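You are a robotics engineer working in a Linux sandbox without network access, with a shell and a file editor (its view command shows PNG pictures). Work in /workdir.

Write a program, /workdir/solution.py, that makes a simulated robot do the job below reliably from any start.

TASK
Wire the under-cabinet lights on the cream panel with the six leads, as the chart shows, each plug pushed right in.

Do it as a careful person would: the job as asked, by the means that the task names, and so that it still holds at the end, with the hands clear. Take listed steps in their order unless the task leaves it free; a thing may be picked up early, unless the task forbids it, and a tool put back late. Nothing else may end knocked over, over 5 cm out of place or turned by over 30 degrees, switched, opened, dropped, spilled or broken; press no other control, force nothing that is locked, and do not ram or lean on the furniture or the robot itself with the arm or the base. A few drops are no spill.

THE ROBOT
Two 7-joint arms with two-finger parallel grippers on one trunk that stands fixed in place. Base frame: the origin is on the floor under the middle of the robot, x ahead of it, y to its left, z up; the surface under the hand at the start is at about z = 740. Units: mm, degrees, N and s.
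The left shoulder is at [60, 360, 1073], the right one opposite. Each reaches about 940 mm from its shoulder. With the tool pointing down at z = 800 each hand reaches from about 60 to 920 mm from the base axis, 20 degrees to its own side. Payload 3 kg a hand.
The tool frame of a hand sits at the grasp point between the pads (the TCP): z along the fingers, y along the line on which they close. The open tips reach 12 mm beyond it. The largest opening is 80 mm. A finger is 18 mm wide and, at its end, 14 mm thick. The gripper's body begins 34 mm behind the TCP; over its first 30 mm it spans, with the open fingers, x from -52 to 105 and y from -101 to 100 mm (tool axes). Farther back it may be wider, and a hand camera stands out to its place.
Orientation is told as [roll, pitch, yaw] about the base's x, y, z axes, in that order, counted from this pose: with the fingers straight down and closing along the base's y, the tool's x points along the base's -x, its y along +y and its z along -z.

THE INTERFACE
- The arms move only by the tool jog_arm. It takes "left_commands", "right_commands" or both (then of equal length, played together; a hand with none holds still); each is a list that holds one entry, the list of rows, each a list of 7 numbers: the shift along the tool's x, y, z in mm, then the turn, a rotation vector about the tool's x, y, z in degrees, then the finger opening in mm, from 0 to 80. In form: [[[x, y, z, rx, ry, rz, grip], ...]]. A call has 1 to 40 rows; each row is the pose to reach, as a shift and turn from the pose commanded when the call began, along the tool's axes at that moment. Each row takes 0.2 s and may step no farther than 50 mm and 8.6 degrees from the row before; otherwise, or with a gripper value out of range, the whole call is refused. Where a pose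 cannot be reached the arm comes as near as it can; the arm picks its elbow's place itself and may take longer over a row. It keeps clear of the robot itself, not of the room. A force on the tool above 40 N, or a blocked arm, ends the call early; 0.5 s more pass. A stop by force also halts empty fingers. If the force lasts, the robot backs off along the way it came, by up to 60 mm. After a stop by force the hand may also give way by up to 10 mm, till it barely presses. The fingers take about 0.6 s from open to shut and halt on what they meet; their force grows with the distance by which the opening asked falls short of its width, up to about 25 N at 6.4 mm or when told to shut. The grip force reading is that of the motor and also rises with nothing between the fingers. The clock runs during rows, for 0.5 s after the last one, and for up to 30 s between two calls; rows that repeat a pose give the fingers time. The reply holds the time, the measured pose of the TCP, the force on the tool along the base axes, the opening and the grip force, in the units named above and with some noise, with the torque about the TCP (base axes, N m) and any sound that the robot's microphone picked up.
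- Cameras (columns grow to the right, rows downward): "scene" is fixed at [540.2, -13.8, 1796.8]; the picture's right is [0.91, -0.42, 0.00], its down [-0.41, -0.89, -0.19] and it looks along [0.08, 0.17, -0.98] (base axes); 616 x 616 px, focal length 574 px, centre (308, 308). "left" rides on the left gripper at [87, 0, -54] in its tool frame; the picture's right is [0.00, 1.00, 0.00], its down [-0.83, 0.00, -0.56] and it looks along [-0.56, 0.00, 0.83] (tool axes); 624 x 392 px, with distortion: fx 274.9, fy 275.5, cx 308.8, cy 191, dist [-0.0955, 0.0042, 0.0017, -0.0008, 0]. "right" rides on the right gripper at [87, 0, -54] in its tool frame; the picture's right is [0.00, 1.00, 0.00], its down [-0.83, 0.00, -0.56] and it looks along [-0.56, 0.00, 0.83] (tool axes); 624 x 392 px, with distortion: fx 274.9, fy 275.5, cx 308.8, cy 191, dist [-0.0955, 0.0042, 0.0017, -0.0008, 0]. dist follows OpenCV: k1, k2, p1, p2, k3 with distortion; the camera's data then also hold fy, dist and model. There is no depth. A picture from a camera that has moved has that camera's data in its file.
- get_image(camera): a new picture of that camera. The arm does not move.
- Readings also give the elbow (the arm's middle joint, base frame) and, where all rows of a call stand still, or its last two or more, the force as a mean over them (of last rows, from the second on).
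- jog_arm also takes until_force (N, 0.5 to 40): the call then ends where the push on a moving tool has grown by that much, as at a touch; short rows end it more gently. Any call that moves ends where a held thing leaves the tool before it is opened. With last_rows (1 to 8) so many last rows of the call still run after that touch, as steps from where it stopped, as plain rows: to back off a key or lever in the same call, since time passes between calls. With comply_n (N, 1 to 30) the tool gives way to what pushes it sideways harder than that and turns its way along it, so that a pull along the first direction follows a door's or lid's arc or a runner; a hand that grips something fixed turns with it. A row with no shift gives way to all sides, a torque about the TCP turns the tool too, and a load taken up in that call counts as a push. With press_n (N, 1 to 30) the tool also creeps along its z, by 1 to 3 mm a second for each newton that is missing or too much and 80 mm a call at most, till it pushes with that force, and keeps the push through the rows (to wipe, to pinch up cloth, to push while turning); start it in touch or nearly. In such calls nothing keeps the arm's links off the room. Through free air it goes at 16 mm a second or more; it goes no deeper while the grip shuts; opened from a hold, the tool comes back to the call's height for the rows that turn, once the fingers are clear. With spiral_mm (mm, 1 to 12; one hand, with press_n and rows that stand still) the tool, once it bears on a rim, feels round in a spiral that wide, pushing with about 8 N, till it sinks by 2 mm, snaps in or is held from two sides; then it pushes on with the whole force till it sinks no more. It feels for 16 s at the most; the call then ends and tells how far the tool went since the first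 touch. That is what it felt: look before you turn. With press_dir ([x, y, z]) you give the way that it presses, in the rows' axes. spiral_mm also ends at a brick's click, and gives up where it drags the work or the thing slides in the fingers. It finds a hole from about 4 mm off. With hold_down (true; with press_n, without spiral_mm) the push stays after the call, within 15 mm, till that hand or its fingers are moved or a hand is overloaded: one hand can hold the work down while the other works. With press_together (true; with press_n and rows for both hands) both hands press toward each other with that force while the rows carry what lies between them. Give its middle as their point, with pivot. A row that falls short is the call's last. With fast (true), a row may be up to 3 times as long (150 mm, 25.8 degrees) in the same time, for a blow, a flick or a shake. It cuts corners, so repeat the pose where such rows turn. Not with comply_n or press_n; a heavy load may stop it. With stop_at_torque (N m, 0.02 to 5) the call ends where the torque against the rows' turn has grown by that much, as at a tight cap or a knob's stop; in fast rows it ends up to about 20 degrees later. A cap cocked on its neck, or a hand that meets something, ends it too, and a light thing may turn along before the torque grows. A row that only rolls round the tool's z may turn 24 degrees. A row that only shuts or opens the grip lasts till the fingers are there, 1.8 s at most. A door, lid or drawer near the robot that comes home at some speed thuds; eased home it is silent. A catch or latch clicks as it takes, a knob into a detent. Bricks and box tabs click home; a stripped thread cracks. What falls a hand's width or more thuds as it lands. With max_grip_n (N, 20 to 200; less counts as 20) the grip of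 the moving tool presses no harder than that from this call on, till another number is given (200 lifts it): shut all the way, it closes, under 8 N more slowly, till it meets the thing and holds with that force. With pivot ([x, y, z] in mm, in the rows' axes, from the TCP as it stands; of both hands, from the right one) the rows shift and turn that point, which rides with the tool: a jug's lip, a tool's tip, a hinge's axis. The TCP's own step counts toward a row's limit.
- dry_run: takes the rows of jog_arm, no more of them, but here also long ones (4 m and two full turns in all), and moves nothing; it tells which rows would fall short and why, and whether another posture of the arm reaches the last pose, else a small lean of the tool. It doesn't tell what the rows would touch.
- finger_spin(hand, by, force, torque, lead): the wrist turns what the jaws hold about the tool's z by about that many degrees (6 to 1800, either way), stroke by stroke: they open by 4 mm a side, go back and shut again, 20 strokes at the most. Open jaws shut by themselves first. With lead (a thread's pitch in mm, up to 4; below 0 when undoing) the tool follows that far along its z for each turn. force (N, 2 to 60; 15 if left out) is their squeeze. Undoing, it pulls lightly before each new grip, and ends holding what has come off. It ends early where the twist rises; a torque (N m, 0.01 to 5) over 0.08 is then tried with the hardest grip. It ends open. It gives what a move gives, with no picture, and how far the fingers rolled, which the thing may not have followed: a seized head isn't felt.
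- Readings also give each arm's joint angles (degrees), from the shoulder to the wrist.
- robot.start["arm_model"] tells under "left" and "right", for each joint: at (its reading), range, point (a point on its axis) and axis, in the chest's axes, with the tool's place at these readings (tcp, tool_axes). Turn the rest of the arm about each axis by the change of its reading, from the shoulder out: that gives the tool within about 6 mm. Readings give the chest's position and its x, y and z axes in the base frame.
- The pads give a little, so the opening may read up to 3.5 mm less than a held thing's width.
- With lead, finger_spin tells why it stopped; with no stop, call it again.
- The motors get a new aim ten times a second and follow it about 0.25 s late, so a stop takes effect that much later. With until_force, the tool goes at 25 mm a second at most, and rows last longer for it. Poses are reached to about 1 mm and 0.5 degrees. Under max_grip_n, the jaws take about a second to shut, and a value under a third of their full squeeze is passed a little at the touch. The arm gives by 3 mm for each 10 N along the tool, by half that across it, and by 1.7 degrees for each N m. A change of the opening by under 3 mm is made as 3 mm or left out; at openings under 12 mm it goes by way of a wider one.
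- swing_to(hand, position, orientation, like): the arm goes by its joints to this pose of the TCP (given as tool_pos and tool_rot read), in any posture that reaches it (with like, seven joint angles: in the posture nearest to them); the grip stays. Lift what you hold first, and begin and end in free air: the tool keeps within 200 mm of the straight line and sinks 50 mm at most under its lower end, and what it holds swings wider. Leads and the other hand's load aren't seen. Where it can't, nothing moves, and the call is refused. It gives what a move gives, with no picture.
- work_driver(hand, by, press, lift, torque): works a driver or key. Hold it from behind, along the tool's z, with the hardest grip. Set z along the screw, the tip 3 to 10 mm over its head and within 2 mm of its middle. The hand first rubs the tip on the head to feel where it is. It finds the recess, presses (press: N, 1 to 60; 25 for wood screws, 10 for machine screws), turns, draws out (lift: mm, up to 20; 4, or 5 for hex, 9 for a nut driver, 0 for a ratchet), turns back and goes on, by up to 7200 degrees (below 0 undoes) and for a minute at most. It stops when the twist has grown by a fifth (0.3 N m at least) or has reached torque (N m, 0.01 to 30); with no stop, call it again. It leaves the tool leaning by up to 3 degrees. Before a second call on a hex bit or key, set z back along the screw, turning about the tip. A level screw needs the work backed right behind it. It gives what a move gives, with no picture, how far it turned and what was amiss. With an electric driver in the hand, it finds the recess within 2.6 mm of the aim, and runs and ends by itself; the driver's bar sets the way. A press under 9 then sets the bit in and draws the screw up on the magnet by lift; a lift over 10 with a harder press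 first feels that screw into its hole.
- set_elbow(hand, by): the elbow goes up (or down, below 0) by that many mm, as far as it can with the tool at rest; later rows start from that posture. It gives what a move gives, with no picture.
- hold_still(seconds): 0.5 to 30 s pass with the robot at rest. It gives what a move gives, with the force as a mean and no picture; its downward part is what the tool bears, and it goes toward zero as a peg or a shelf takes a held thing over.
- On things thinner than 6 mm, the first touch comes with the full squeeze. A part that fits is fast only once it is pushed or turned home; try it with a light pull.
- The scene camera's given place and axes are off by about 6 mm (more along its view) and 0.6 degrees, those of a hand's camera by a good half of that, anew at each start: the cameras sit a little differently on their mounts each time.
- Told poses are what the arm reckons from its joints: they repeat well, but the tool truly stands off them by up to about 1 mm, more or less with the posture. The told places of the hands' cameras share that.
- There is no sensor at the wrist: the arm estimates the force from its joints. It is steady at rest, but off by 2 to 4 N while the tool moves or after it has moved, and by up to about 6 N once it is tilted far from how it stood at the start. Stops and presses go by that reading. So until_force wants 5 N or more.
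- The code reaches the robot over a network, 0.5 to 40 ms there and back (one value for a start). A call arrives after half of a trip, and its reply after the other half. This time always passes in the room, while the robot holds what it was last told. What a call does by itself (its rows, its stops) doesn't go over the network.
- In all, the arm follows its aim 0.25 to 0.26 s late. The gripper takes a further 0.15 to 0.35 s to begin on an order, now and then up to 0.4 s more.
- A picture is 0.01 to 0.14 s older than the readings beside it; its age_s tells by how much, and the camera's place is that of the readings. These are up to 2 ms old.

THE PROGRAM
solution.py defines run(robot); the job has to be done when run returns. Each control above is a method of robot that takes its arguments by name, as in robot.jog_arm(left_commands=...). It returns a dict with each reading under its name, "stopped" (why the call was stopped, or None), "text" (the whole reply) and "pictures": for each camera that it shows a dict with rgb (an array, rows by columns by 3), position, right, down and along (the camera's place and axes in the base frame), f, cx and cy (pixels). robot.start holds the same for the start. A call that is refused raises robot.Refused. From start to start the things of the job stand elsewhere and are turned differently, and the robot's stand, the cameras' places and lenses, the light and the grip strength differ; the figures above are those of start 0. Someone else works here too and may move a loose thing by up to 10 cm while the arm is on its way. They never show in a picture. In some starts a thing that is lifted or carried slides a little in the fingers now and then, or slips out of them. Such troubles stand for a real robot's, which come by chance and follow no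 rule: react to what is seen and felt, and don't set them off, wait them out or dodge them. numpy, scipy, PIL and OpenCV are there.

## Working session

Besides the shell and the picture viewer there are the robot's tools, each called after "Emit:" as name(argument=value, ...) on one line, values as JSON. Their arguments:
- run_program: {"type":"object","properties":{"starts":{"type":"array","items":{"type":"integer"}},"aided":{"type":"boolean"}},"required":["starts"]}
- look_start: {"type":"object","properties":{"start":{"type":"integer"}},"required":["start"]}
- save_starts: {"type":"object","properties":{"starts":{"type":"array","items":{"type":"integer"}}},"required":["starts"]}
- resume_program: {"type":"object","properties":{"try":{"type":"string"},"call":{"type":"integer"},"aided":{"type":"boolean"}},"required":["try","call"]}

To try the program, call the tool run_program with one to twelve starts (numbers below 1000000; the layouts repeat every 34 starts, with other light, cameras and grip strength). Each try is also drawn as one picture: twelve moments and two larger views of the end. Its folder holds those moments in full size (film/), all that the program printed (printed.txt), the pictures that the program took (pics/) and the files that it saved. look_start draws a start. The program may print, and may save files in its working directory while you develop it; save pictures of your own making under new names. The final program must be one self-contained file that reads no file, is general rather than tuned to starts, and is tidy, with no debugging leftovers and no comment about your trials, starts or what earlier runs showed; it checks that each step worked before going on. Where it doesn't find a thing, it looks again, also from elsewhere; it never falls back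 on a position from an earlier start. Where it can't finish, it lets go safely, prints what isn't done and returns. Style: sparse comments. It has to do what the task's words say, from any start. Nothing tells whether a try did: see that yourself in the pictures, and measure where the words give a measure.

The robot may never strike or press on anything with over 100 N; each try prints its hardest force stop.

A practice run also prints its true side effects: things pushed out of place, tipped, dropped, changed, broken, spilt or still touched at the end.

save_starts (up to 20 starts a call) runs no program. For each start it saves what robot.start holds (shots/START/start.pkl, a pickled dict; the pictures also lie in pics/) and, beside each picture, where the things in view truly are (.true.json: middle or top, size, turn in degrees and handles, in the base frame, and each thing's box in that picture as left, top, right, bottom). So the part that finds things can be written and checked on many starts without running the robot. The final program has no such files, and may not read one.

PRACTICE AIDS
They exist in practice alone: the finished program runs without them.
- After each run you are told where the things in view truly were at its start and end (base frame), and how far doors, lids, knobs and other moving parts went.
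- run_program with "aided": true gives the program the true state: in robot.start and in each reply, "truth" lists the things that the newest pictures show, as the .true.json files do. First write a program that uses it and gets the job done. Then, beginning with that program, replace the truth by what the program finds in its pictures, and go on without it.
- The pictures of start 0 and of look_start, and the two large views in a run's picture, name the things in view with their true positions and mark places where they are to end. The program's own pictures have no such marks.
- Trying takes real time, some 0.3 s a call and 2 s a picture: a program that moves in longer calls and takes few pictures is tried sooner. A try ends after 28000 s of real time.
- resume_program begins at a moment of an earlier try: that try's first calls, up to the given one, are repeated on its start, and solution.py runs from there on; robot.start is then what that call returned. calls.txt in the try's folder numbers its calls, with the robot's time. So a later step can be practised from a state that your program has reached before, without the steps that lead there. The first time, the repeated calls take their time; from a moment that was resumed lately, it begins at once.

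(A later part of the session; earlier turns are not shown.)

Emit:
run_program(starts=[0,4,8,22])

```text
start 0: the program ran to its end; ended at 67 s after 56 calls; force stops 0; side effects: none; picture: runs/009_start0/film.png
truly, at the start (base frame, mm): red supply lead middle [570.0, 345.0, 749.0]; red supply plug middle [570.0, 511.0, 754.0], turned -75.0 degrees; red supply plug middle [570.0, 179.0, 754.0], turned -52.0 degrees; red supply lead middle [622.0, 345.0, 749.0]; red supply plug middle [622.0, 511.0, 754.0], turned -75.0 degrees; red supply plug middle [622.0, 179.0, 754.0], turned -53.0 degrees; grey sensor lead middle [674.0, 345.0, 749.0]; grey sensor plug middle [674.0, 513.0, 754.0], turned -79.0 degrees; grey sensor plug middle [674.0, 177.0, 754.0], turned -57.0 degrees; white lamp lead middle [570.0, -85.0, 749.0]; white lamp plug middle [570.0, 80.0, 754.0], turned -71.0 degrees; white lamp plug middle [570.0, -250.0, 754.0], turned -59.0 degrees; white lamp lead middle [622.0, -85.0, 749.0]; white lamp plug middle [622.0, 80.0, 754.0], turned -71.0 degrees; white lamp plug middle [622.0, -250.0, 754.0], turned -59.0 degrees; white lamp lead middle [674.0, -85.0, 749.0]
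truly, at the end (base frame, mm): red supply lead middle [570.0, 345.0, 749.0]; red supply plug middle [570.0, 511.0, 754.0], turned -75.0 degrees; red supply plug middle [570.0, 179.0, 754.0], turned -52.0 degrees; red supply lead middle [622.0, 345.0, 749.0]; red supply plug middle [622.0, 511.0, 754.0], turned -75.0 degrees; red supply plug middle [622.0, 179.0, 754.0], turned -53.0 degrees; grey sensor lead middle [674.0, 345.0, 749.0]; grey sensor plug middle [674.0, 513.0, 754.0], turned -79.0 degrees; grey sensor plug middle [674.0, 177.0, 754.0], turned -57.0 degrees; white lamp lead middle [570.0, -85.0, 749.0]; white lamp plug middle [570.0, 80.0, 754.0], turned -71.0 degrees; white lamp plug middle [570.0, -250.0, 754.0], turned -59.0 degrees; white lamp lead middle [622.0, -85.0, 749.0]; white lamp plug middle [622.0, 80.0, 754.0], turned -71.0 degrees; white lamp plug middle [622.0, -250.0, 754.0], turned -59.0 degrees; white lamp lead middle [674.0, -85.0, 749.0]
5.3, -8.2, 53.6, 14.9]
left -> [790.   230.72 850.  ] [  0. -30. -90.] got [790.3 230.8 849.8] [ -0.1 -30.  -90.2] F [0.1, -1.5, -0.4] open 80.0 0.0 t 31.9 None [] real 1.9
[-26.8, 60.2, 43.7, 79.4, -8.9, 50.2, -85.6]
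left -> [790.    39.18 850.  ] [  0.  50. -90.] got [789.7 101.8 849.2] [  0.2  23.6 -89.8] F [-0.1, -0.7, -0.9] open 80.0 0.2 t 34.5 None [] real 1.5
[21.3, 77.0, 13.5, 27.0, -34.4, 88.3, -59.5]
left -> [739.28 330.   850.  ] [  0. -30.   0.] got [739.  330.9 851.4] [  0.1 -30.   -0.1] F [0.8, -1.4, -1.3] open 80.0 0.0 t 38.4 None [] real 2.1
[2.4, 34.5, -1.9, 117.1, -14.4, -1.6, 15.6]
left -> [790.   379.09 850.  ] [ 0. 40. 90.] got [790.3 378.6 850.1] [ 0.2 40.  90. ] F [-1.0, -1.6, 0.0] open 80.0 0.0 t 42.3 None [] real 2.2
[-18.8, 54.7, 13.1, 71.9, 31.5, 66.0, 63.4]
left -> [808.67 340.78 862.3 ] [ 0. 20. 30.] got [803.9 349.7 859.6] [-1.9 24.1 42.6] F [0.3, -0.2, 1.2] open 80.0 0.1 t 44.5 None [] real 1.3
[-6.4, 77.2, 10.3, 23.5, 6.7, 96.9, 40.2]
left -> [649.47 345.   925.55] [ 0. 20.  0.] got [648.8 344.9 924.4] [-0.3 20.1 -0.1] F [0.7, -0.8, 0.7] open 80.0 0.0 t 46.9 None [] real 1.5
[-12.6, 28.9, 16.0, 98.9, -6.7, 73.5, 5.9]
left -> [ 500.  450. 1000.] [0. 0. 0.] got [ 499.2  449.4 1000.6] [ 0.  -0.3 -0.1] F [0.3, -0.2, -0.7] open 80.0 0.0 t 48.7 None [] real 1.0
right -> [745.6  -20.   883.29] [  0. -10.   0.] got [745.2 -20.  883.4] [ 0.1 -9.9  0. ] F [-0.4, -0.5, 1.0] open 80.0 0.1 t 51.6 None [] real 1.8
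[28.1, 46.5, -1.3, 79.2, -4.9, 45.6, 30.4]
right -> [790.   -50.72 850.  ] [ -0. -30.  90.] got [790.2 -51.5 850.2] [  0.2 -29.9  90. ] F [-0.8, 0.5, -0.3] open 80.0 0.0 t 55.2 None [] real 2.0
[-5.6, 63.9, 37.5, 67.8, -5.2, 47.6, -75.5]
right -> [790.    -4.83 850.  ] [-0. 45. 90.] got [789.9 -30.1 850.2] [-0.4  4.7 89.8] F [0.0, -0.1, -0.7] open 80.0 0.0 t 57.0 None [] real 1.3
[21.4, 76.3, 14.0, 27.8, -18.4, 78.6, -60.9]
right -> [739.28 -30.   850.  ] [  0. -30.   0.] got [739.1 -30.1 849.5] [  0.3 -29.8  -0. ] F [-1.3, 0.2, 1.9] open 80.0 0.0 t 60.6 None [] real 2.4
[44.8, 46.4, -20.7, 96.9, -3.8, 13.0, 37.0]
right -> [787.37 -50.26 862.3 ] [ -0.  20. -70.] got [787.3 -50.6 863.4] [ -0.2  20.  -70. ] F [-1.0, -0.8, 0.4] open 80.0 0.0 t 64.0 None [] real 2.0
[22.7, 63.4, -7.8, 50.4, 28.9, 69.6, 78.1]
right -> [649.47 -85.   925.55] [ 0. 20.  0.] got [648.5 -84.5 924.5] [ 0.  19.9  0. ] F [-0.7, 1.4, -1.1] open 80.0 0.1 t 66.8 None [] real 1.6
[24.7, 37.8, -2.3, 82.9, 9.1, 78.0, 19.2]
wall 1798677959.463183 45.55244565010071

start 4: the program crashed; ended at 0 s after 1 calls; force stops 0; side effects: none; picture: runs/009_start4/film.png
truly, at the start (base frame, mm): red supply lead middle [570.0, 395.0, 749.0]; red supply plug middle [570.0, 561.0, 754.0], turned -75.0 degrees; red supply plug middle [570.0, 229.0, 754.0], turned -53.0 degrees; red supply lead middle [622.0, 395.0, 749.0]; red supply plug middle [622.0, 561.0, 754.0], turned -75.0 degrees; red supply plug middle [622.0, 229.0, 754.0], turned -53.0 degrees; grey sensor lead middle [674.0, 395.0, 749.0]; grey sensor plug middle [674.0, 563.0, 754.0], turned -79.0 degrees; grey sensor plug middle [674.0, 227.0, 754.0], turned -57.0 degrees; white lamp lead middle [570.0, -35.0, 749.0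]; white lamp plug middle [570.0, 130.0, 754.0], turned -71.0 degrees; white lamp plug middle [570.0, -201.0, 754.0], turned -59.0 degrees; white lamp lead middle [622.0, -35.0, 749.0]; white lamp plug middle [622.0, 130.0, 754.0], turned -71.0 degrees; white lamp plug middle [622.0, -201.0, 754.0], turned -59.0 degrees; white lamp lead middle [674.0, -35.0, 749.0]
truly, at the end (base frame, mm): red supply lead middle [570.0, 395.0, 749.0]; red supply plug middle [570.0, 561.0, 754.0], turned -75.0 degrees; red supply plug middle [570.0, 229.0, 754.0], turned -53.0 degrees; red supply lead middle [622.0, 395.0, 749.0]; red supply plug middle [622.0, 561.0, 754.0], turned -75.0 degrees; red supply plug middle [622.0, 229.0, 754.0], turned -53.0 degrees; grey sensor lead middle [674.0, 395.0, 749.0]; grey sensor plug middle [674.0, 563.0, 754.0], turned -79.0 degrees; grey sensor plug middle [674.0, 227.0, 754.0], turned -57.0 degrees; white lamp lead middle [570.0, -35.0, 749.0]; white lamp plug middle [570.0, 130.0, 754.0], turned -71.0 degrees; white lamp plug middle [570.0, -201.0, 754.0], turned -59.0 degrees; white lamp lead middle [622.0, -35.0, 749.0]; white lamp plug middle [622.0, 130.0, 754.0], turned -71.0 degrees; white lamp plug middle [622.0, -201.0, 754.0], turned -59.0 degrees; white lamp lead middle [674.0, -35.0, 749.0]
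wall 1798677913.9154513
Traceback (most recent call last):
  File "solution.py", line 41, in run
    b.move('right',[500,-250,1000],rpy([0,0,0]))
    ~~~~~~^^^^^^^^^^^^^^^^^^^^^^^^^^^^^^^^^^^^^^
  File "solution.py", line 21, in move
    s.last=s.r.jog_arm(**{h+'_commands':[rows]},**kw)
           ~~~~~~~~~~~^^^^^^^^^^^^^^^^^^^^^^^^^^^^^^^
Refused: 80.1 is not a number from 0 to 80

start 8: the program ran to its end; ended at 64 s after 56 calls; force stops 0; side effects: none; picture: runs/009_start8/film.png
truly, at the start (base frame, mm): red supply lead middle [570.0, 345.0, 749.0]; red supply plug middle [570.0, 511.0, 754.0], turned -75.0 degrees; red supply plug middle [570.0, 179.0, 754.0], turned -53.0 degrees; red supply lead middle [622.0, 345.0, 749.0]; red supply plug middle [622.0, 511.0, 754.0], turned -75.0 degrees; red supply plug middle [622.0, 179.0, 754.0], turned -53.0 degrees; grey sensor lead middle [674.0, 345.0, 749.0]; grey sensor plug middle [674.0, 513.0, 754.0], turned -79.0 degrees; grey sensor plug middle [674.0, 177.0, 754.0], turned -57.0 degrees; white lamp lead middle [570.0, -85.0, 749.0]; white lamp plug middle [570.0, 80.0, 754.0], turned -71.0 degrees; white lamp plug middle [570.0, -251.0, 754.0], turned -59.0 degrees; white lamp lead middle [622.0, -85.0, 749.0]; white lamp plug middle [622.0, 80.0, 754.0], turned -71.0 degrees; white lamp plug middle [622.0, -251.0, 754.0], turned -59.0 degrees; white lamp lead middle [674.0, -85.0, 749.0]
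truly, at the end (base frame, mm): red supply lead middle [570.0, 345.0, 749.0]; red supply plug middle [570.0, 511.0, 754.0], turned -75.0 degrees; red supply plug middle [570.0, 179.0, 754.0], turned -53.0 degrees; red supply lead middle [622.0, 345.0, 749.0]; red supply plug middle [622.0, 511.0, 754.0], turned -75.0 degrees; red supply plug middle [622.0, 179.0, 754.0], turned -53.0 degrees; grey sensor lead middle [674.0, 345.0, 749.0]; grey sensor plug middle [674.0, 513.0, 754.0], turned -79.0 degrees; grey sensor plug middle [674.0, 177.0, 754.0], turned -57.0 degrees; white lamp lead middle [570.0, -85.0, 749.0]; white lamp plug middle [570.0, 80.0, 754.0], turned -71.0 degrees; white lamp plug middle [570.0, -251.0, 754.0], turned -59.0 degrees; white lamp lead middle [622.0, -85.0, 749.0]; white lamp plug middle [622.0, 80.0, 754.0], turned -71.0 degrees; white lamp plug middle [622.0, -251.0, 754.0], turned -59.0 degrees; white lamp lead middle [674.0, -85.0, 749.0]
.5, -5.3, 53.4, 13.6]
left -> [790.   230.72 850.  ] [  0. -30. -90.] got [790.2 230.6 849.7] [ -0.3 -29.7 -90. ] F [-0.1, 0.1, -0.2] open 79.9 0.0 t 29.6 None [] real 1.9
[-23.8, 58.0, 39.3, 79.5, -3.6, 49.9, -87.9]
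left -> [790.    39.18 850.  ] [  0.  50. -90.] got [790.  101.7 850.8] [  0.1  23.6 -89.9] F [-0.7, -0.2, 0.9] open 79.9 0.1 t 32.0 None [] real 1.5
[22.3, 77.0, 9.8, 26.3, -30.8, 88.2, -60.4]
left -> [739.28 330.   850.  ] [  0. -30.   0.] got [739.4 330.9 849.8] [ -0.2 -29.9   0. ] F [0.5, -0.7, 0.5] open 79.9 0.1 t 35.9 None [] real 2.1
[-1.5, 34.9, 0.6, 116.1, -25.7, -1.0, 24.6]
left -> [790.   379.09 850.  ] [ 0. 40. 90.] got [790.4 378.3 850. ] [-0.2 39.6 90. ] F [-1.4, 1.0, -0.9] open 79.9 0.0 t 39.9 None [] real 2.1
[-24.3, 55.7, 21.3, 73.0, 24.1, 63.3, 66.5]
left -> [808.67 340.78 862.3 ] [ 0. 20. 30.] got [803.4 348.2 859.5] [-1.9 24.1 41.7] F [-0.4, -1.2, -0.9] open 79.9 0.1 t 42.0 None [] real 1.3
[-8.4, 75.4, 16.8, 27.7, 0.6, 95.1, 40.5]
left -> [649.47 345.   925.55] [ 0. 20.  0.] got [649.  346.6 925.5] [ 0.  20.  -0.1] F [-0.3, -1.4, -0.9] open 79.9 0.0 t 44.3 None [] real 1.4
[-18.0, 29.7, 22.3, 98.8, -10.0, 73.9, 7.9]
left -> [ 500.  450. 1000.] [0. 0. 0.] got [500.2 449.8 999.9] [-0.2 -0.4  0. ] F [-0.2, -0.5, 0.7] open 79.9 0.0 t 46.1 None [] real 1.0
right -> [745.6  -20.   883.29] [  0. -10.   0.] got [744.6 -19.7 883.2] [  0.  -10.1   0.1] F [0.2, -1.7, 0.6] open 79.9 0.2 t 49.0 None [] real 2.0
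[26.9, 46.3, 0.3, 79.5, -6.7, 45.4, 31.4]
right -> [790.   -50.72 850.  ] [ -0. -30.  90.] got [790.3 -51.5 849.5] [  0.1 -29.9  90. ] F [-0.1, -2.3, 0.1] open 79.9 0.1 t 52.5 None [] real 2.3
[-6.3, 64.6, 38.8, 67.8, -7.0, 47.5, -74.7]
right -> [790.    -4.83 850.  ] [-0. 45. 90.] got [789.6 -30.4 851. ] [-0.1  4.1 89.6] F [1.0, -1.9, -0.6] open 79.9 0.1 t 54.3 None [] real 1.3
[20.6, 76.5, 16.3, 27.7, -20.0, 78.9, -60.5]
right -> [739.28 -30.   850.  ] [  0. -30.   0.] got [739.6 -30.6 849.2] [  0.2 -29.7   0.1] F [1.3, -2.5, 0.6] open 79.9 0.1 t 58.0 None [] real 2.3
[42.0, 45.9, -18.0, 96.6, -10.0, 13.4, 41.2]
right -> [787.37 -50.26 862.3 ] [ -0.  20. -70.] got [786.8 -50.2 862.6] [ -0.   19.8 -69.8] F [-0.3, -1.1, -0.4] open 79.9 0.1 t 61.3 None [] real 2.0
[21.0, 62.8, -4.1, 51.4, 25.3, 68.4, 78.9]
right -> [649.47 -85.   925.55] [ 0. 20.  0.] got [649.9 -85.3 926.1] [-0.1 20.  -0.2] F [-1.1, -1.1, 0.4] open 79.9 0.0 t 64.0 None [] real 1.6
[21.3, 37.9, 1.9, 82.5, 6.6, 78.2, 20.9]
wall 1798677958.844344 44.92598748207092

start 22: the program ran to its end; ended at 65 s after 56 calls; force stops 0; side effects: none; picture: runs/009_start22/film.png
truly, at the start (base frame, mm): red supply lead middle [570.0, 345.0, 749.0]; red supply plug middle [570.0, 511.0, 754.0], turned -75.0 degrees; red supply plug middle [570.0, 179.0, 754.0], turned -53.0 degrees; red supply lead middle [622.0, 345.0, 749.0]; red supply plug middle [622.0, 511.0, 754.0], turned -75.0 degrees; red supply plug middle [622.0, 179.0, 754.0], turned -53.0 degrees; grey sensor lead middle [674.0, 345.0, 749.0]; grey sensor plug middle [674.0, 513.0, 754.0], turned -79.0 degrees; grey sensor plug middle [674.0, 177.0, 754.0], turned -57.0 degrees; white lamp lead middle [570.0,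 -85.0, 749.0]; white lamp plug middle [570.0, 80.0, 754.0], turned -71.0 degrees; white lamp plug middle [570.0, -251.0, 754.0], turned -59.0 degrees; white lamp lead middle [622.0, -85.0, 749.0]; white lamp plug middle [622.0, 80.0, 754.0], turned -71.0 degrees; white lamp plug middle [622.0, -251.0, 754.0], turned -59.0 degrees; white lamp lead middle [674.0, -85.0, 749.0]
truly, at the end (base frame, mm): red supply lead middle [570.0, 345.0, 749.0]; red supply plug middle [570.0, 511.0, 754.0], turned -75.0 degrees; red supply plug middle [570.0, 179.0, 754.0], turned -53.0 degrees; red supply lead middle [622.0, 345.0, 749.0]; red supply plug middle [622.0, 511.0, 754.0], turned -75.0 degrees; red supply plug middle [622.0, 179.0, 754.0], turned -53.0 degrees; grey sensor lead middle [674.0, 345.0, 749.0]; grey sensor plug middle [674.0, 513.0, 754.0], turned -79.0 degrees; grey sensor plug middle [674.0, 177.0, 754.0], turned -57.0 degrees; white lamp lead middle [570.0, -85.0, 749.0]; white lamp plug middle [570.0, 80.0, 754.0], turned -71.0 degrees; white lamp plug middle [570.0, -251.0, 754.0], turned -59.0 degrees; white lamp lead middle [622.0, -85.0, 749.0]; white lamp plug middle [622.0, 80.0, 754.0], turned -71.0 degrees; white lamp plug middle [622.0, -251.0, 754.0], turned -59.0 degrees; white lamp lead middle [674.0, -85.0, 749.0]
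, 8.7, 84.6, -7.0, 54.5, 14.0]
left -> [790.   230.72 850.  ] [  0. -30. -90.] got [790.9 230.7 850.1] [  0.2 -30.  -90.2] F [0.9, 0.4, 0.5] open 80.0 0.1 t 29.8 None [] real 1.9
[-25.2, 58.9, 41.2, 79.7, -5.7, 49.6, -87.2]
left -> [790.    39.18 850.  ] [  0.  50. -90.] got [788.9 101.1 850.3] [  0.1  23.9 -90.1] F [0.2, 0.2, 0.8] open 80.0 0.0 t 32.3 None [] real 1.5
[22.8, 79.0, 10.1, 22.7, -31.4, 89.8, -61.1]
left -> [739.28 330.   850.  ] [  0. -30.   0.] got [738.8 330.4 851.6] [  0.  -30.1   0.1] F [1.4, -0.8, 1.1] open 80.0 0.1 t 36.3 None [] real 2.1
[2.5, 34.4, -2.0, 117.2, -14.5, -1.8, 15.9]
left -> [790.   379.09 850.  ] [ 0. 40. 90.] got [790.2 378.9 849.7] [ 0.  39.9 90. ] F [0.6, -1.0, 1.7] open 80.0 0.2 t 40.2 None [] real 2.2
[-19.8, 54.8, 14.5, 72.2, 30.3, 65.3, 63.8]
left -> [808.67 340.78 862.3 ] [ 0. 20. 30.] got [803.7 347.5 859.2] [-1.6 23.7 41.9] F [0.8, 0.0, 0.7] open 80.0 0.0 t 42.4 None [] real 1.3
[-6.9, 75.3, 11.9, 27.2, 4.7, 95.2, 39.9]
left -> [649.47 345.   925.55] [ 0. 20.  0.] got [649.2 346.7 925.7] [-0.1 19.9 -0.3] F [0.3, 0.5, 0.0] open 80.0 0.0 t 44.7 None [] real 1.4
[-14.6, 29.0, 18.2, 98.9, -8.0, 73.6, 6.4]
left -> [ 500.  450. 1000.] [0. 0. 0.] got [499.7 449.6 999.7] [-0.2 -0.1  0.1] F [1.7, -0.1, 0.8] open 80.0 0.0 t 46.5 None [] real 1.0
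right -> [745.6  -20.   883.29] [  0. -10.   0.] got [745.  -18.8 883.8] [  0.1 -10.1   0. ] F [0.6, 0.1, -0.7] open 80.0 0.1 t 49.6 None [] real 2.1
[28.7, 46.4, -2.1, 79.3, -4.3, 45.3, 30.2]
right -> [790.   -50.72 850.  ] [ -0. -30.  90.] got [789.9 -51.7 850. ] [  0.1 -30.2  90.2] F [-0.1, -0.5, -1.4] open 80.0 0.0 t 53.2 None [] real 2.3
[-5.4, 63.8, 37.2, 68.0, -4.4, 47.5, -76.3]
right -> [790.    -4.83 850.  ] [-0. 45. 90.] got [789.7 -30.3 850.6] [-0.1  4.2 90. ] F [0.4, -0.2, -0.3] open 80.0 0.0 t 55.1 None [] real 1.2
[20.6, 76.5, 16.5, 27.7, -20.2, 78.9, -60.8]
right -> [739.28 -30.   850.  ] [  0. -30.   0.] got [739.1 -30.  849.9] [  0.1 -29.9  -0.2] F [0.4, 0.8, -2.6] open 80.0 0.0 t 58.8 None [] real 2.3
[40.7, 45.5, -16.8, 96.5, -13.7, 13.6, 44.3]
right -> [787.37 -50.26 862.3 ] [ -0.  20. -70.] got [787.4 -49.7 862.1] [ -0.1  20.  -70.1] F [1.0, -0.6, -0.5] open 80.0 0.1 t 62.0 None [] real 1.8
[19.8, 63.1, -1.8, 50.8, 23.3, 68.3, 79.8]
right -> [649.47 -85.   925.55] [ 0. 20.  0.] got [649.4 -85.8 925.3] [ 0.1 19.8  0.3] F [0.2, -1.0, -0.2] open 80.0 0.1 t 64.9 None [] real 1.8
[19.3, 37.7, 4.5, 83.0, 5.1, 77.7, 21.2]
wall 1798677959.8187144 45.895352363586426
```

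```bash
cd /workdir; ls runs; grep wall runs/*/printed.txt; cut -c1-220 runs/009_start0/printed.txt
```

```text
003_start0
004_start0
005_start0
006_start0
007_start0
008_start0
009_start0
009_start22
009_start4
009_start8
runs/009_start0/printed.txt:wall 1798677913.9107382
runs/009_start0/printed.txt:wall 1798677959.463183 45.55244565010071
runs/009_start22/printed.txt:wall 1798677913.9233623
runs/009_start22/printed.txt:wall 1798677959.8187144 45.895352363586426
runs/009_start4/printed.txt:wall 1798677913.9154513
runs/009_start8/printed.txt:wall 1798677913.918357
runs/009_start8/printed.txt:wall 1798677958.844344 44.92598748207092
wall 1798677913.9107382
right -> [ 500. -250. 1000.] [0. 0. 0.] got [ 499.7 -250.3 1000.1] [ 0.2 -0.1  0. ] F [-0.1, 1.2, 0.8] open 80.0 0.1 t 2.0 None [] real 1.1
left -> [780. 200. 900.] [  0. -20.   0.] got [779.4 201.4 900.6] [  0.  -19.8   0.1] F [0.9, -1.3, -0.2] open 80.0 0.1 t 5.9 None [] real 1.9
[0, 0, 0, 0, 0, 0] 1 [780.0, 199.9, 899.8] [0.0, -19.8, 0.1] [-0.2, -1.1, -0.5]
[0, 0, 0, 0, 0, 0] 1 [780.1, 200.0, 899.8] [0.0, -19.8, 0.1] [-0.1, -1.3, -0.5]
[0, 0, 0, 0, 0, 0] 3 [780.1, 199.9, 899.8] [0.0, -19.8, 0.1] [-0.1, -1.3, -0.5]
[0, 1, 0, 0, 0, 0] 1 [780.1, 200.0, 899.8] [0.0, -19.8, 0.1] [-0.1, -1.2, -0.6]
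[0, 0, 0, 0, 0, 0] 1 [780.1, 199.9, 899.8] [0.0, -19.8, 0.1] [-0.2, -1.2, -0.5]
[0, -1, 0, 0, 0, 0] 1 [780.1, 200.0, 899.8] [0.0, -19.8, 0.1] [-0.2, -1.3, -0.5]
[0, 0, 0, 0, 0, 0] 1 [780.1, 199.9, 899.8] [0.0, -19.8, 0.1] [-0.1, -1.3, -0.5]
[0, 1, 0, 0, 0, 0] 1 [780.1, 200.0, 899.8] [0.0, -19.8, 0.1] [-0.1, -1.2, -0.5]
[0, 0, 0, 0, 0, 0] 1 [780.1, 200.0, 899.8] [0.0, -19.8, 0.1] [-0.2, -1.2, -0.5]
[0, -1, 0, 0, 0, 0] 1 [780.1, 199.9, 899.8] [0.0, -19.8, 0.1] [-0.2, -1.3, -0.5]
[0, 0, 0, 0, 0, 0] 1 [780.1, 200.0, 899.8] [0.0, -19.8, 0.1] [-0.1, -1.3, -0.5]
[0, 1, 0, 0, 0, 0] 1 [780.1, 199.9, 899.8] [0.0, -19.8, 0.1] [-0.2, -1.3, -0.4]
[0, 0, 0, 0, 0, 0] 1 [780.1, 200.0, 899.8] [0.0, -19.8, 0.1] [-0.2, -1.3, -0.5]
[0, -1, 0, 0, 0, 0] 1 [780.1, 200.0, 899.8] [0.0, -19.8, 0.1] [-0.2, -1.3, -0.5]
[0, 0, 0, 0, 0, 0] 1 [780.1, 199.9, 899.8] [0.0, -19.8, 0.1] [-0.2, -1.4, -0.6]
[0, 0.3, 0, 0, 0, 0] 1 [780.1, 200.0, 899.8] [0.0, -19.8, 0.1] [-0.2, -1.3, -0.5]
[0, -0.3, 0, 0, 0, 0] 1 [780.1, 199.9, 899.8] [0.0, -19.8, 0.1] [-0.2, -1.3, -0.5]
[0, 0.3, 0, 0, 0, 0] 1 [780.1, 200.0, 899.8] [0.0, -19.8, 0.1] [-0.2, -1.2, -0.5]
[0, -0.3, 0, 0, 0, 0] 1 [780.1, 200.0, 899.8] [0.0, -19.8, 0.1] [-0.2, -1.4, -0.6]
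[0, 20, 0, 0, 0, 0] 1 [779.4, 220.3, 899.7] [0.0, -19.8, 0.1] [0.4, -1.4, -1.6]
[0, 0, 0, 0, 0, 0] 1 [779.5, 219.8, 900.1] [0.0, -19.8, 0.1] [0.5, -1.6, -1.4]
[0, -20, 0, 0, 0, 0] 1 [780.0, 200.5, 900.1] [0.0, -19.8, 0.1] [0.6, -0.3, -1.3]
[0, 0, 0, 0, 0, 0] 1 [779.8, 199.4, 899.9] [0.0, -19.8, 0.1] [0.4, -0.2, -1.1]
[0, 20, 0, 0, 0, 0] 1 [779.8, 220.1, 900.2] [0.0, -19.8, 0.1] [-1.3, -1.3, -1.1]
[0, 0, 0, 0, 0, 0] 1 [779.8, 219.9, 900.0] [0.0, -19.8, 0.1] [-1.6, -1.2, -1.0]
[0, -20, 0, 0, 0, 0] 1 [779.4, 200.5, 900.3] [0.0, -19.8, 0.1] [0.8, -0.1, -1.1]
[0, 0, 0, 0, 0, 0] 1 [779.1, 200.1, 900.1] [0.0, -19.8, 0.1] [0.4, -0.5, -0.7]
left -> [764.56 230.   889.4 ] [0. 0. 0.] got [764.8 230.1 889.8] [-0.1 -0.3  0. ] F [1.4, -0.7, -1.1] open 80.0 0.0 t 28.4 None [] real 0.8
[2.5, 41.4, 10.1, 85.3, -8.2, 53.6, 14.9]
left -> [790.   230.72 850.  ] [  0. -30. -90.] got [790.3 230.8 849.8] [ -0.1 -30.  -90.2] F [0.1, -1.5, -0.4] open 80.0 0.0 t 31.9 None [] real 1.9
[-26.8, 60.2, 43.7, 79.4, -8.9, 50.2, -85.6]
left -> [790.    39.18 850.  ] [  0.  50. -90.] got [789.7 101.8 849.2] [  0.2  23.6 -89.8] F [-0.1, -0.7, -0.9] open 80.0 0.2 t 34.5 None [] real 1.5
[21.3, 77.0, 13.5, 27.0, -34.4, 88.3, -59.5]
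left -> [739.28 330.   850.  ] [  0. -30.   0.] got [739.  330.9 851.4] [  0.1 -30.   -0.1] F [0.8, -1.4, -1.3] open 80.0 0.0 t 38.4 None [] real 2.1
[2.4, 34.5, -1.9, 117.1, -14.4, -1.6, 15.6]
left -> [790.   379.09 850.  ] [ 0. 40. 90.] got [790.3 378.6 850.1] [ 0.2 40.  90. ] F [-1.0, -1.6, 0.0] open 80.0 0.0 t 42.3 None [] real 2.2
[-18.8, 54.7, 13.1, 71.9, 31.5, 66.0, 63.4]
left -> [808.67 340.78 862.3 ] [ 0. 20. 30.] got [803.9 349.7 859.6] [-1.9 24.1 42.6] F [0.3, -0.2, 1.2] open 80.0 0.1 t 44.5 None [] real 1.3
[-6.4, 77.2, 10.3, 23.5, 6.7, 96.9, 40.2]
left -> [649.47 345.   925.55] [ 0. 20.  0.] got [648.8 344.9 924.4] [-0.3 20.1 -0.1] F [0.7, -0.8, 0.7] open 80.0 0.0 t 46.9 None [] real 1.5
[-12.6, 28.9, 16.0, 98.9, -6.7, 73.5, 5.9]
left -> [ 500.  450. 1000.] [0. 0. 0.] got [ 499.2  449.4 1000.6] [ 0.  -0.3 -0.1] F [0.3, -0.2, -0.7] open 80.0 0.0 t 48.7 None [] real 1.0
right -> [745.6  -20.   883.29] [  0. -10.   0.] got [745.2 -20.  883.4] [ 0.1 -9.9  0. ] F [-0.4, -0.5, 1.0] open 80.0 0.1 t 51.6 None [] real 1.8
[28.1, 46.5, -1.3, 79.2, -4.9, 45.6, 30.4]
right -> [790.   -50.72 850.  ] [ -0. -30.  90.] got [790.2 -51.5 850.2] [  0.2 -29.9  90. ] F [-0.8, 0.5, -0.3] open 80.0 0.0 t 55.2 None [] real 2.0
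[-5.6, 63.9, 37.5, 67.8, -5.2, 47.6, -75.5]
right -> [790.    -4.83 850.  ] [-0. 45. 90.] got [789.9 -30.1 850.2] [-0.4  4.7 89.8] F [0.0, -0.1, -0.7] open 80.0 0.0 t 57.0 None [] real 1.3
[21.4, 76.3, 14.0, 27.8, -18.4, 78.6, -60.9]
right -> [739.28 -30.   850.  ] [  0. -30.   0.] got [739.1 -30.1 849.5] [  0.3 -29.8  -0. ] F [-1.3, 0.2, 1.9] open 80.0 0.0 t 60.6 None [] real 2.4
[44.8, 46.4, -20.7, 96.9, -3.8, 13.0, 37.0]
right -> [787.37 -50.26 862.3 ] [ -0.  20. -70.] got [787.3 -50.6 863.4] [ -0.2  20.  -70. ] F [-1.0, -0.8, 0.4] open 80.0 0.0 t 64.0 None [] real 2.0
[22.7, 63.4, -7.8, 50.4, 28.9, 69.6, 78.1]
right -> [649.47 -85.   925.55] [ 0. 20.  0.] got [648.5 -84.5 924.5] [ 0.  19.9  0. ] F [-0.7, 1.4, -1.1] open 80.0 0.1 t 66.8 None [] real 1.6
[24.7, 37.8, -2.3, 82.9, 9.1, 78.0, 19.2]
wall 1798677959.463183 45.55244565010071
```

```bash
cd /workdir; ls; cat base.py; cat lib0.py; cat kin.py; cat mont.py
```

```text
ba0.pkl
ba0.py
base.py
ex1.py
ex2.py
ex3.py
ex4.py
ex5.py
ex6.py
kin.py
lib0.py
mont.py
pics
runs
shots
solution.py
start0
v
import numpy as np, cv2, pickle, time
from scipy.spatial.transform import Rotation as Rot
np.set_printoptions(suppress=True,precision=2,linewidth=200)
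R0=np.diag([-1.,1,-1])
def rpy(r): return Rot.from_euler('xyz',r,degrees=True).as_matrix()@R0
def to_rpy(R): return Rot.from_matrix(R@R0.T).as_euler('xyz',degrees=True)
class B:
    def __init__(s,robot):
        s.r=robot; s.last=robot.start; s.grip={h:robot.start[h+'_opening'] for h in('left','right')}; s.log=[]
    def pose(s,h): return np.array(s.last[h+'_tool_pos'],float),rpy(s.last[h+'_tool_rot'])
    def move(s,h,p=None,R=None,grip=None,step=35,turn=7,hold=0,**kw):
        p0,Ra=s.pose(h)
        p=p0 if p is None else np.array(p,float); R=Ra if R is None else R
        if grip is not None: s.grip[h]=grip
        d=Ra.T@(p-p0); w=Rot.from_matrix(Ra.T@R).as_rotvec(degrees=True)
        n=int(max(1,np.ceil(np.linalg.norm(d)/step),np.ceil(np.linalg.norm(w)/turn)))
        rows=[[*(d*k/n),*(w*k/n),s.grip[h]] for k in range(1,n+1)]
        rows+=[rows[-1]]*hold
        rows=[[float(v) for v in r] for r in rows]
        t=time.time()
        s.last=s.r.jog_arm(**{h+'_commands':[rows]},**kw)
        q,Q=s.pose(h)
        print(h,'->',p,to_rpy(R),'got',q,to_rpy(Q),'F',s.last[h+'_contact_force'],'open',s.last[h+'_opening'],s.last[h+'_finger_force'],'t',s.last['time_s'],s.last['stopped'],list(s.last.get('pictures',{})),'real %.1f'%(time.time()-t))
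        return s.last
    def pic(s,cam,name):
        r=s.r.get_image(camera=cam)
        pickle.dump({k:v for k,v in s.last.items() if k!='pictures'}|{'pic':dict(r['pictures'][cam])},open(name+'.pkl','wb'))
        return r['pictures'][cam]
CAMP=np.array([87.,0,-54]); CAMR=np.array([[0,1,0],[-0.827,0,-0.5622],[-0.5622,0,0.827]]).T
def look(target,along,down,dist):
    a=np.array(along,float);a/=np.linalg.norm(a); d=np.array(down,float); d-=a*(a@d); d/=np.linalg.norm(d)
    C=np.stack([np.cross(d,a),d,a],1); R=Rot.from_matrix(C@CAMR.T).as_matrix()
    return np.array(target,float)-a*dist-R@CAMP,R
def grasp_R(nose,up,theta):
    n=np.array(nose,float);u=np.array(up,float);c,sn=np.cos(np.radians(theta)),np.sin(np.radians(theta))
    z=c*n-sn*u;x=sn*n+c*u
    return np.stack([x,np.cross(z,x),z],1)
import numpy as np, cv2, pickle, json
def proj(p,P):
    d=np.asarray(P,float)-p['position']
    x=d@p['right'];y=d@p['down'];z=d@p['along']
    x=x/z;y=y/z
    if 'dist' in p:
        k1,k2,p1,p2,k3=p['dist'];r=x*x+y*y
        s=1+k1*r+k2*r*r+k3*r**3
        x,y=x*s+2*p1*x*y+p2*(r+2*x*x),y*s+p1*(r+2*y*y)+2*p2*x*y
    return np.stack([p['f']*x+p['cx'],p.get('fy',p['f'])*y+p['cy']],-1)
def ortho(p,x0,x1,y0,y1,z,s):
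    xs=np.arange(x1,x0,-1/s);ys=np.arange(y1,y0,-1/s)
    P=np.stack([*np.meshgrid(xs,ys,indexing='ij'),np.full((len(xs),len(ys)),z)],-1)
    uv=proj(p,P).astype(np.float32)
    return cv2.remap(p['rgb'],uv[...,0],uv[...,1],cv2.INTER_CUBIC)
from scipy.spatial.transform import Rotation as Rot
np.set_printoptions(suppress=True,precision=2,linewidth=200)
R0=np.diag([-1.,1,-1])
def rpy(r): return Rot.from_euler('xyz',r,degrees=True).as_matrix()@R0
def load(f): return pickle.load(open(f,'rb'))
def plane(p,o,ex,ey,x0,x1,y0,y1,s,grid=10):
    xs=np.arange(x0,x1,1/s);ys=np.arange(y0,y1,1/s)
    X,Y=np.meshgrid(xs,ys)
    P=np.asarray(o,float)+X[...,None]*np.asarray(ex,float)+Y[...,None]*np.asarray(ey,float)
    uv=proj(p,P).astype(np.float32)
    im=np.ascontiguousarray(cv2.remap(p['rgb'],uv[...,0],uv[...,1],cv2.INTER_CUBIC)[...,::-1])
    if grid:
        o=im.copy()
        for x in range(int(np.ceil(x0/grid))*grid,int(x1),grid):
            u=int(round((x-x0)*s)); cv2.line(o,(u,0),(u,o.shape[0]),(0,255,0),1); cv2.putText(im,str(x),(u+1,12),0,0.35,(0,255,255),1); cv2.putText(o,str(x),(u+1,12),0,0.35,(0,255,255),1)
        for y in range(int(np.ceil(y0/grid))*grid,int(y1),grid):
            u=int(round((y-y0)*s)); cv2.line(o,(0,u),(o.shape[1],u),(0,255,0),1); cv2.putText(im,str(y),(1,u-1),0,0.35,(0,255,255),1); cv2.putText(o,str(y),(1,u-1),0,0.35,(0,255,255),1)
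        im=cv2.addWeighted(im,.7,o,.3,0)
    return im
def fix(p,k):
    q=dict(p); C=np.stack([p['right'],p['down'],p['along']],1)
    q['position']=p['position']+C@k[:3]; C=C@Rot.from_rotvec(k[3:],degrees=True).as_matrix()
    q['right'],q['down'],q['along']=C.T
    return q
from lib0 import *
from scipy.optimize import least_squares
class Arm:
    def __init__(s,start,h):
        m=start['arm_model'][h]; s.at=np.array(m['at']); s.rng=np.array(m['range']); c=np.array(start['chest position'])
        s.pt=np.array(m['point'])+c; s.ax=np.array(m['axis']); s.ax/=np.linalg.norm(s.ax,axis=1)[:,None]; s.tcp=np.array(m['tcp'])+c; s.R=np.array(m['tool_axes']).T
    def fk(s,q):
        Rs=Rot.from_rotvec(s.ax*(q-s.at)[:,None],degrees=True).as_matrix()
        R=np.eye(3);t=np.zeros(3);P=[];A=[]
        for i in range(7):
            P.append(R@s.pt[i]+t);A.append(R@s.ax[i])
            t=t+R@(s.pt[i]-Rs[i]@s.pt[i]);R=R@Rs[i]
        return R@s.tcp+t,R@s.R,np.array(P),np.array(A)
    def ik(s,p,R,q,it=80):
        q=np.array(q,float)
        for _ in range(it):
            t,Q,P,A=s.fk(q)
            e=np.r_[p-t,200*Rot.from_matrix(R@Q.T).as_rotvec()]
            if np.linalg.norm(e)<0.05: break
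            J=np.r_[np.cross(A,t-P).T,200*A.T]
            dq=np.degrees(J.T@np.linalg.solve(J@J.T+(np.linalg.norm(e)*2+1)*np.eye(6),e))
            q=np.clip(q+dq/max(1,abs(dq).max()/20),s.rng[:,0]+1,s.rng[:,1]-1)
        return q,np.linalg.norm(e)
def grasp_R(nose,up,theta):
    n=np.array(nose,float);u=np.array(up,float);c,sn=np.cos(np.radians(theta)),np.sin(np.radians(theta))
    z=c*n-sn*u;x=sn*n+c*u
    return np.stack([x,np.cross(z,x),z],1)
if __name__=='__main__':
    st=load('shots/0/start.pkl'); rng=np.random.default_rng(0)
    def show(h,name,p,R):
        a=Arm(st,h); sol=[]
        q0,e0=a.ik(np.array(p,float),R,a.at,200)
        for k in range(60):
            q,e=a.ik(np.array(p,float),R,rng.uniform(a.rng[:,0],a.rng[:,1]))
            if e<.5:
                P=a.fk(q)[2]; m=np.minimum(q-a.rng[:,0],a.rng[:,1]-q).min()
                if P[3,2]>950 and abs(q[0])<90 and q[1]>-30 and abs(q[2])<100: sol.append((m,q,P[3]))
        sol.sort(key=lambda v:-v[0])
        print(h,name,'near',q0.round(),round(e0,1),'| best',len(sol),*( (round(sol[0][0]),sol[0][1].round(),sol[0][2].round()) if sol else ()))
    for h in('left','right'):
        for nm,p,n in [('w+',[622,70,763],1),('w-',[622,-240,763],-1),('r+',[622,500,763],1),('r-',[622,190,763],-1)]:
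            show(h,nm,p,grasp_R([0,n,0],[0,0,1],38))
        for nm,p in [('A',[815,95]),('C',[815,15]),('brass',[813,-55]),('black',[757,-130]),('bar',[745,112])]:
            for l in(1,-1): show(h,nm+str(l),[p[0],p[1]+9*l,798],grasp_R([0,0,-1],[0,l,0],38))
        for nm,p in [('drv',[815,400]),('sin',[815,135]),('sen',[745,400])]:
            show(h,nm,[p[0]-9,p[1],798],grasp_R([0,0,-1],[-1,0,0],38))
import sys,pickle,cv2,numpy as np
def mont(ims,out,cols=3,s=1):
    ims=[cv2.resize(i,None,fx=s,fy=s,interpolation=cv2.INTER_CUBIC) if s!=1 else i for i in ims]
    h=max(i.shape[0] for i in ims);w=max(i.shape[1] for i in ims)
    ims=[np.pad(i,((0,h-i.shape[0]),(0,w-i.shape[1]),(0,0))) for i in ims]
    while len(ims)%cols: ims.append(ims[0]*0)
    cv2.imwrite(out,np.vstack([np.hstack(ims[r:r+cols]) for r in range(0,len(ims),cols)]))
if __name__=='__main__':
    cols=int(sys.argv[1]);s=float(sys.argv[2])
    ims=[np.ascontiguousarray(pickle.load(open(f,'rb'))['pic']['rgb'][...,::-1]) if f.endswith('pkl') else cv2.imread(f) for f in sys.argv[3:]]
    for im,f in zip(ims,sys.argv[3:]): cv2.putText(im,f.split('/')[-1][:-4],(3,14),0,0.5,(0,255,0),1)
    mont(ims,'/workdir/v/a.png',cols,s)
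```

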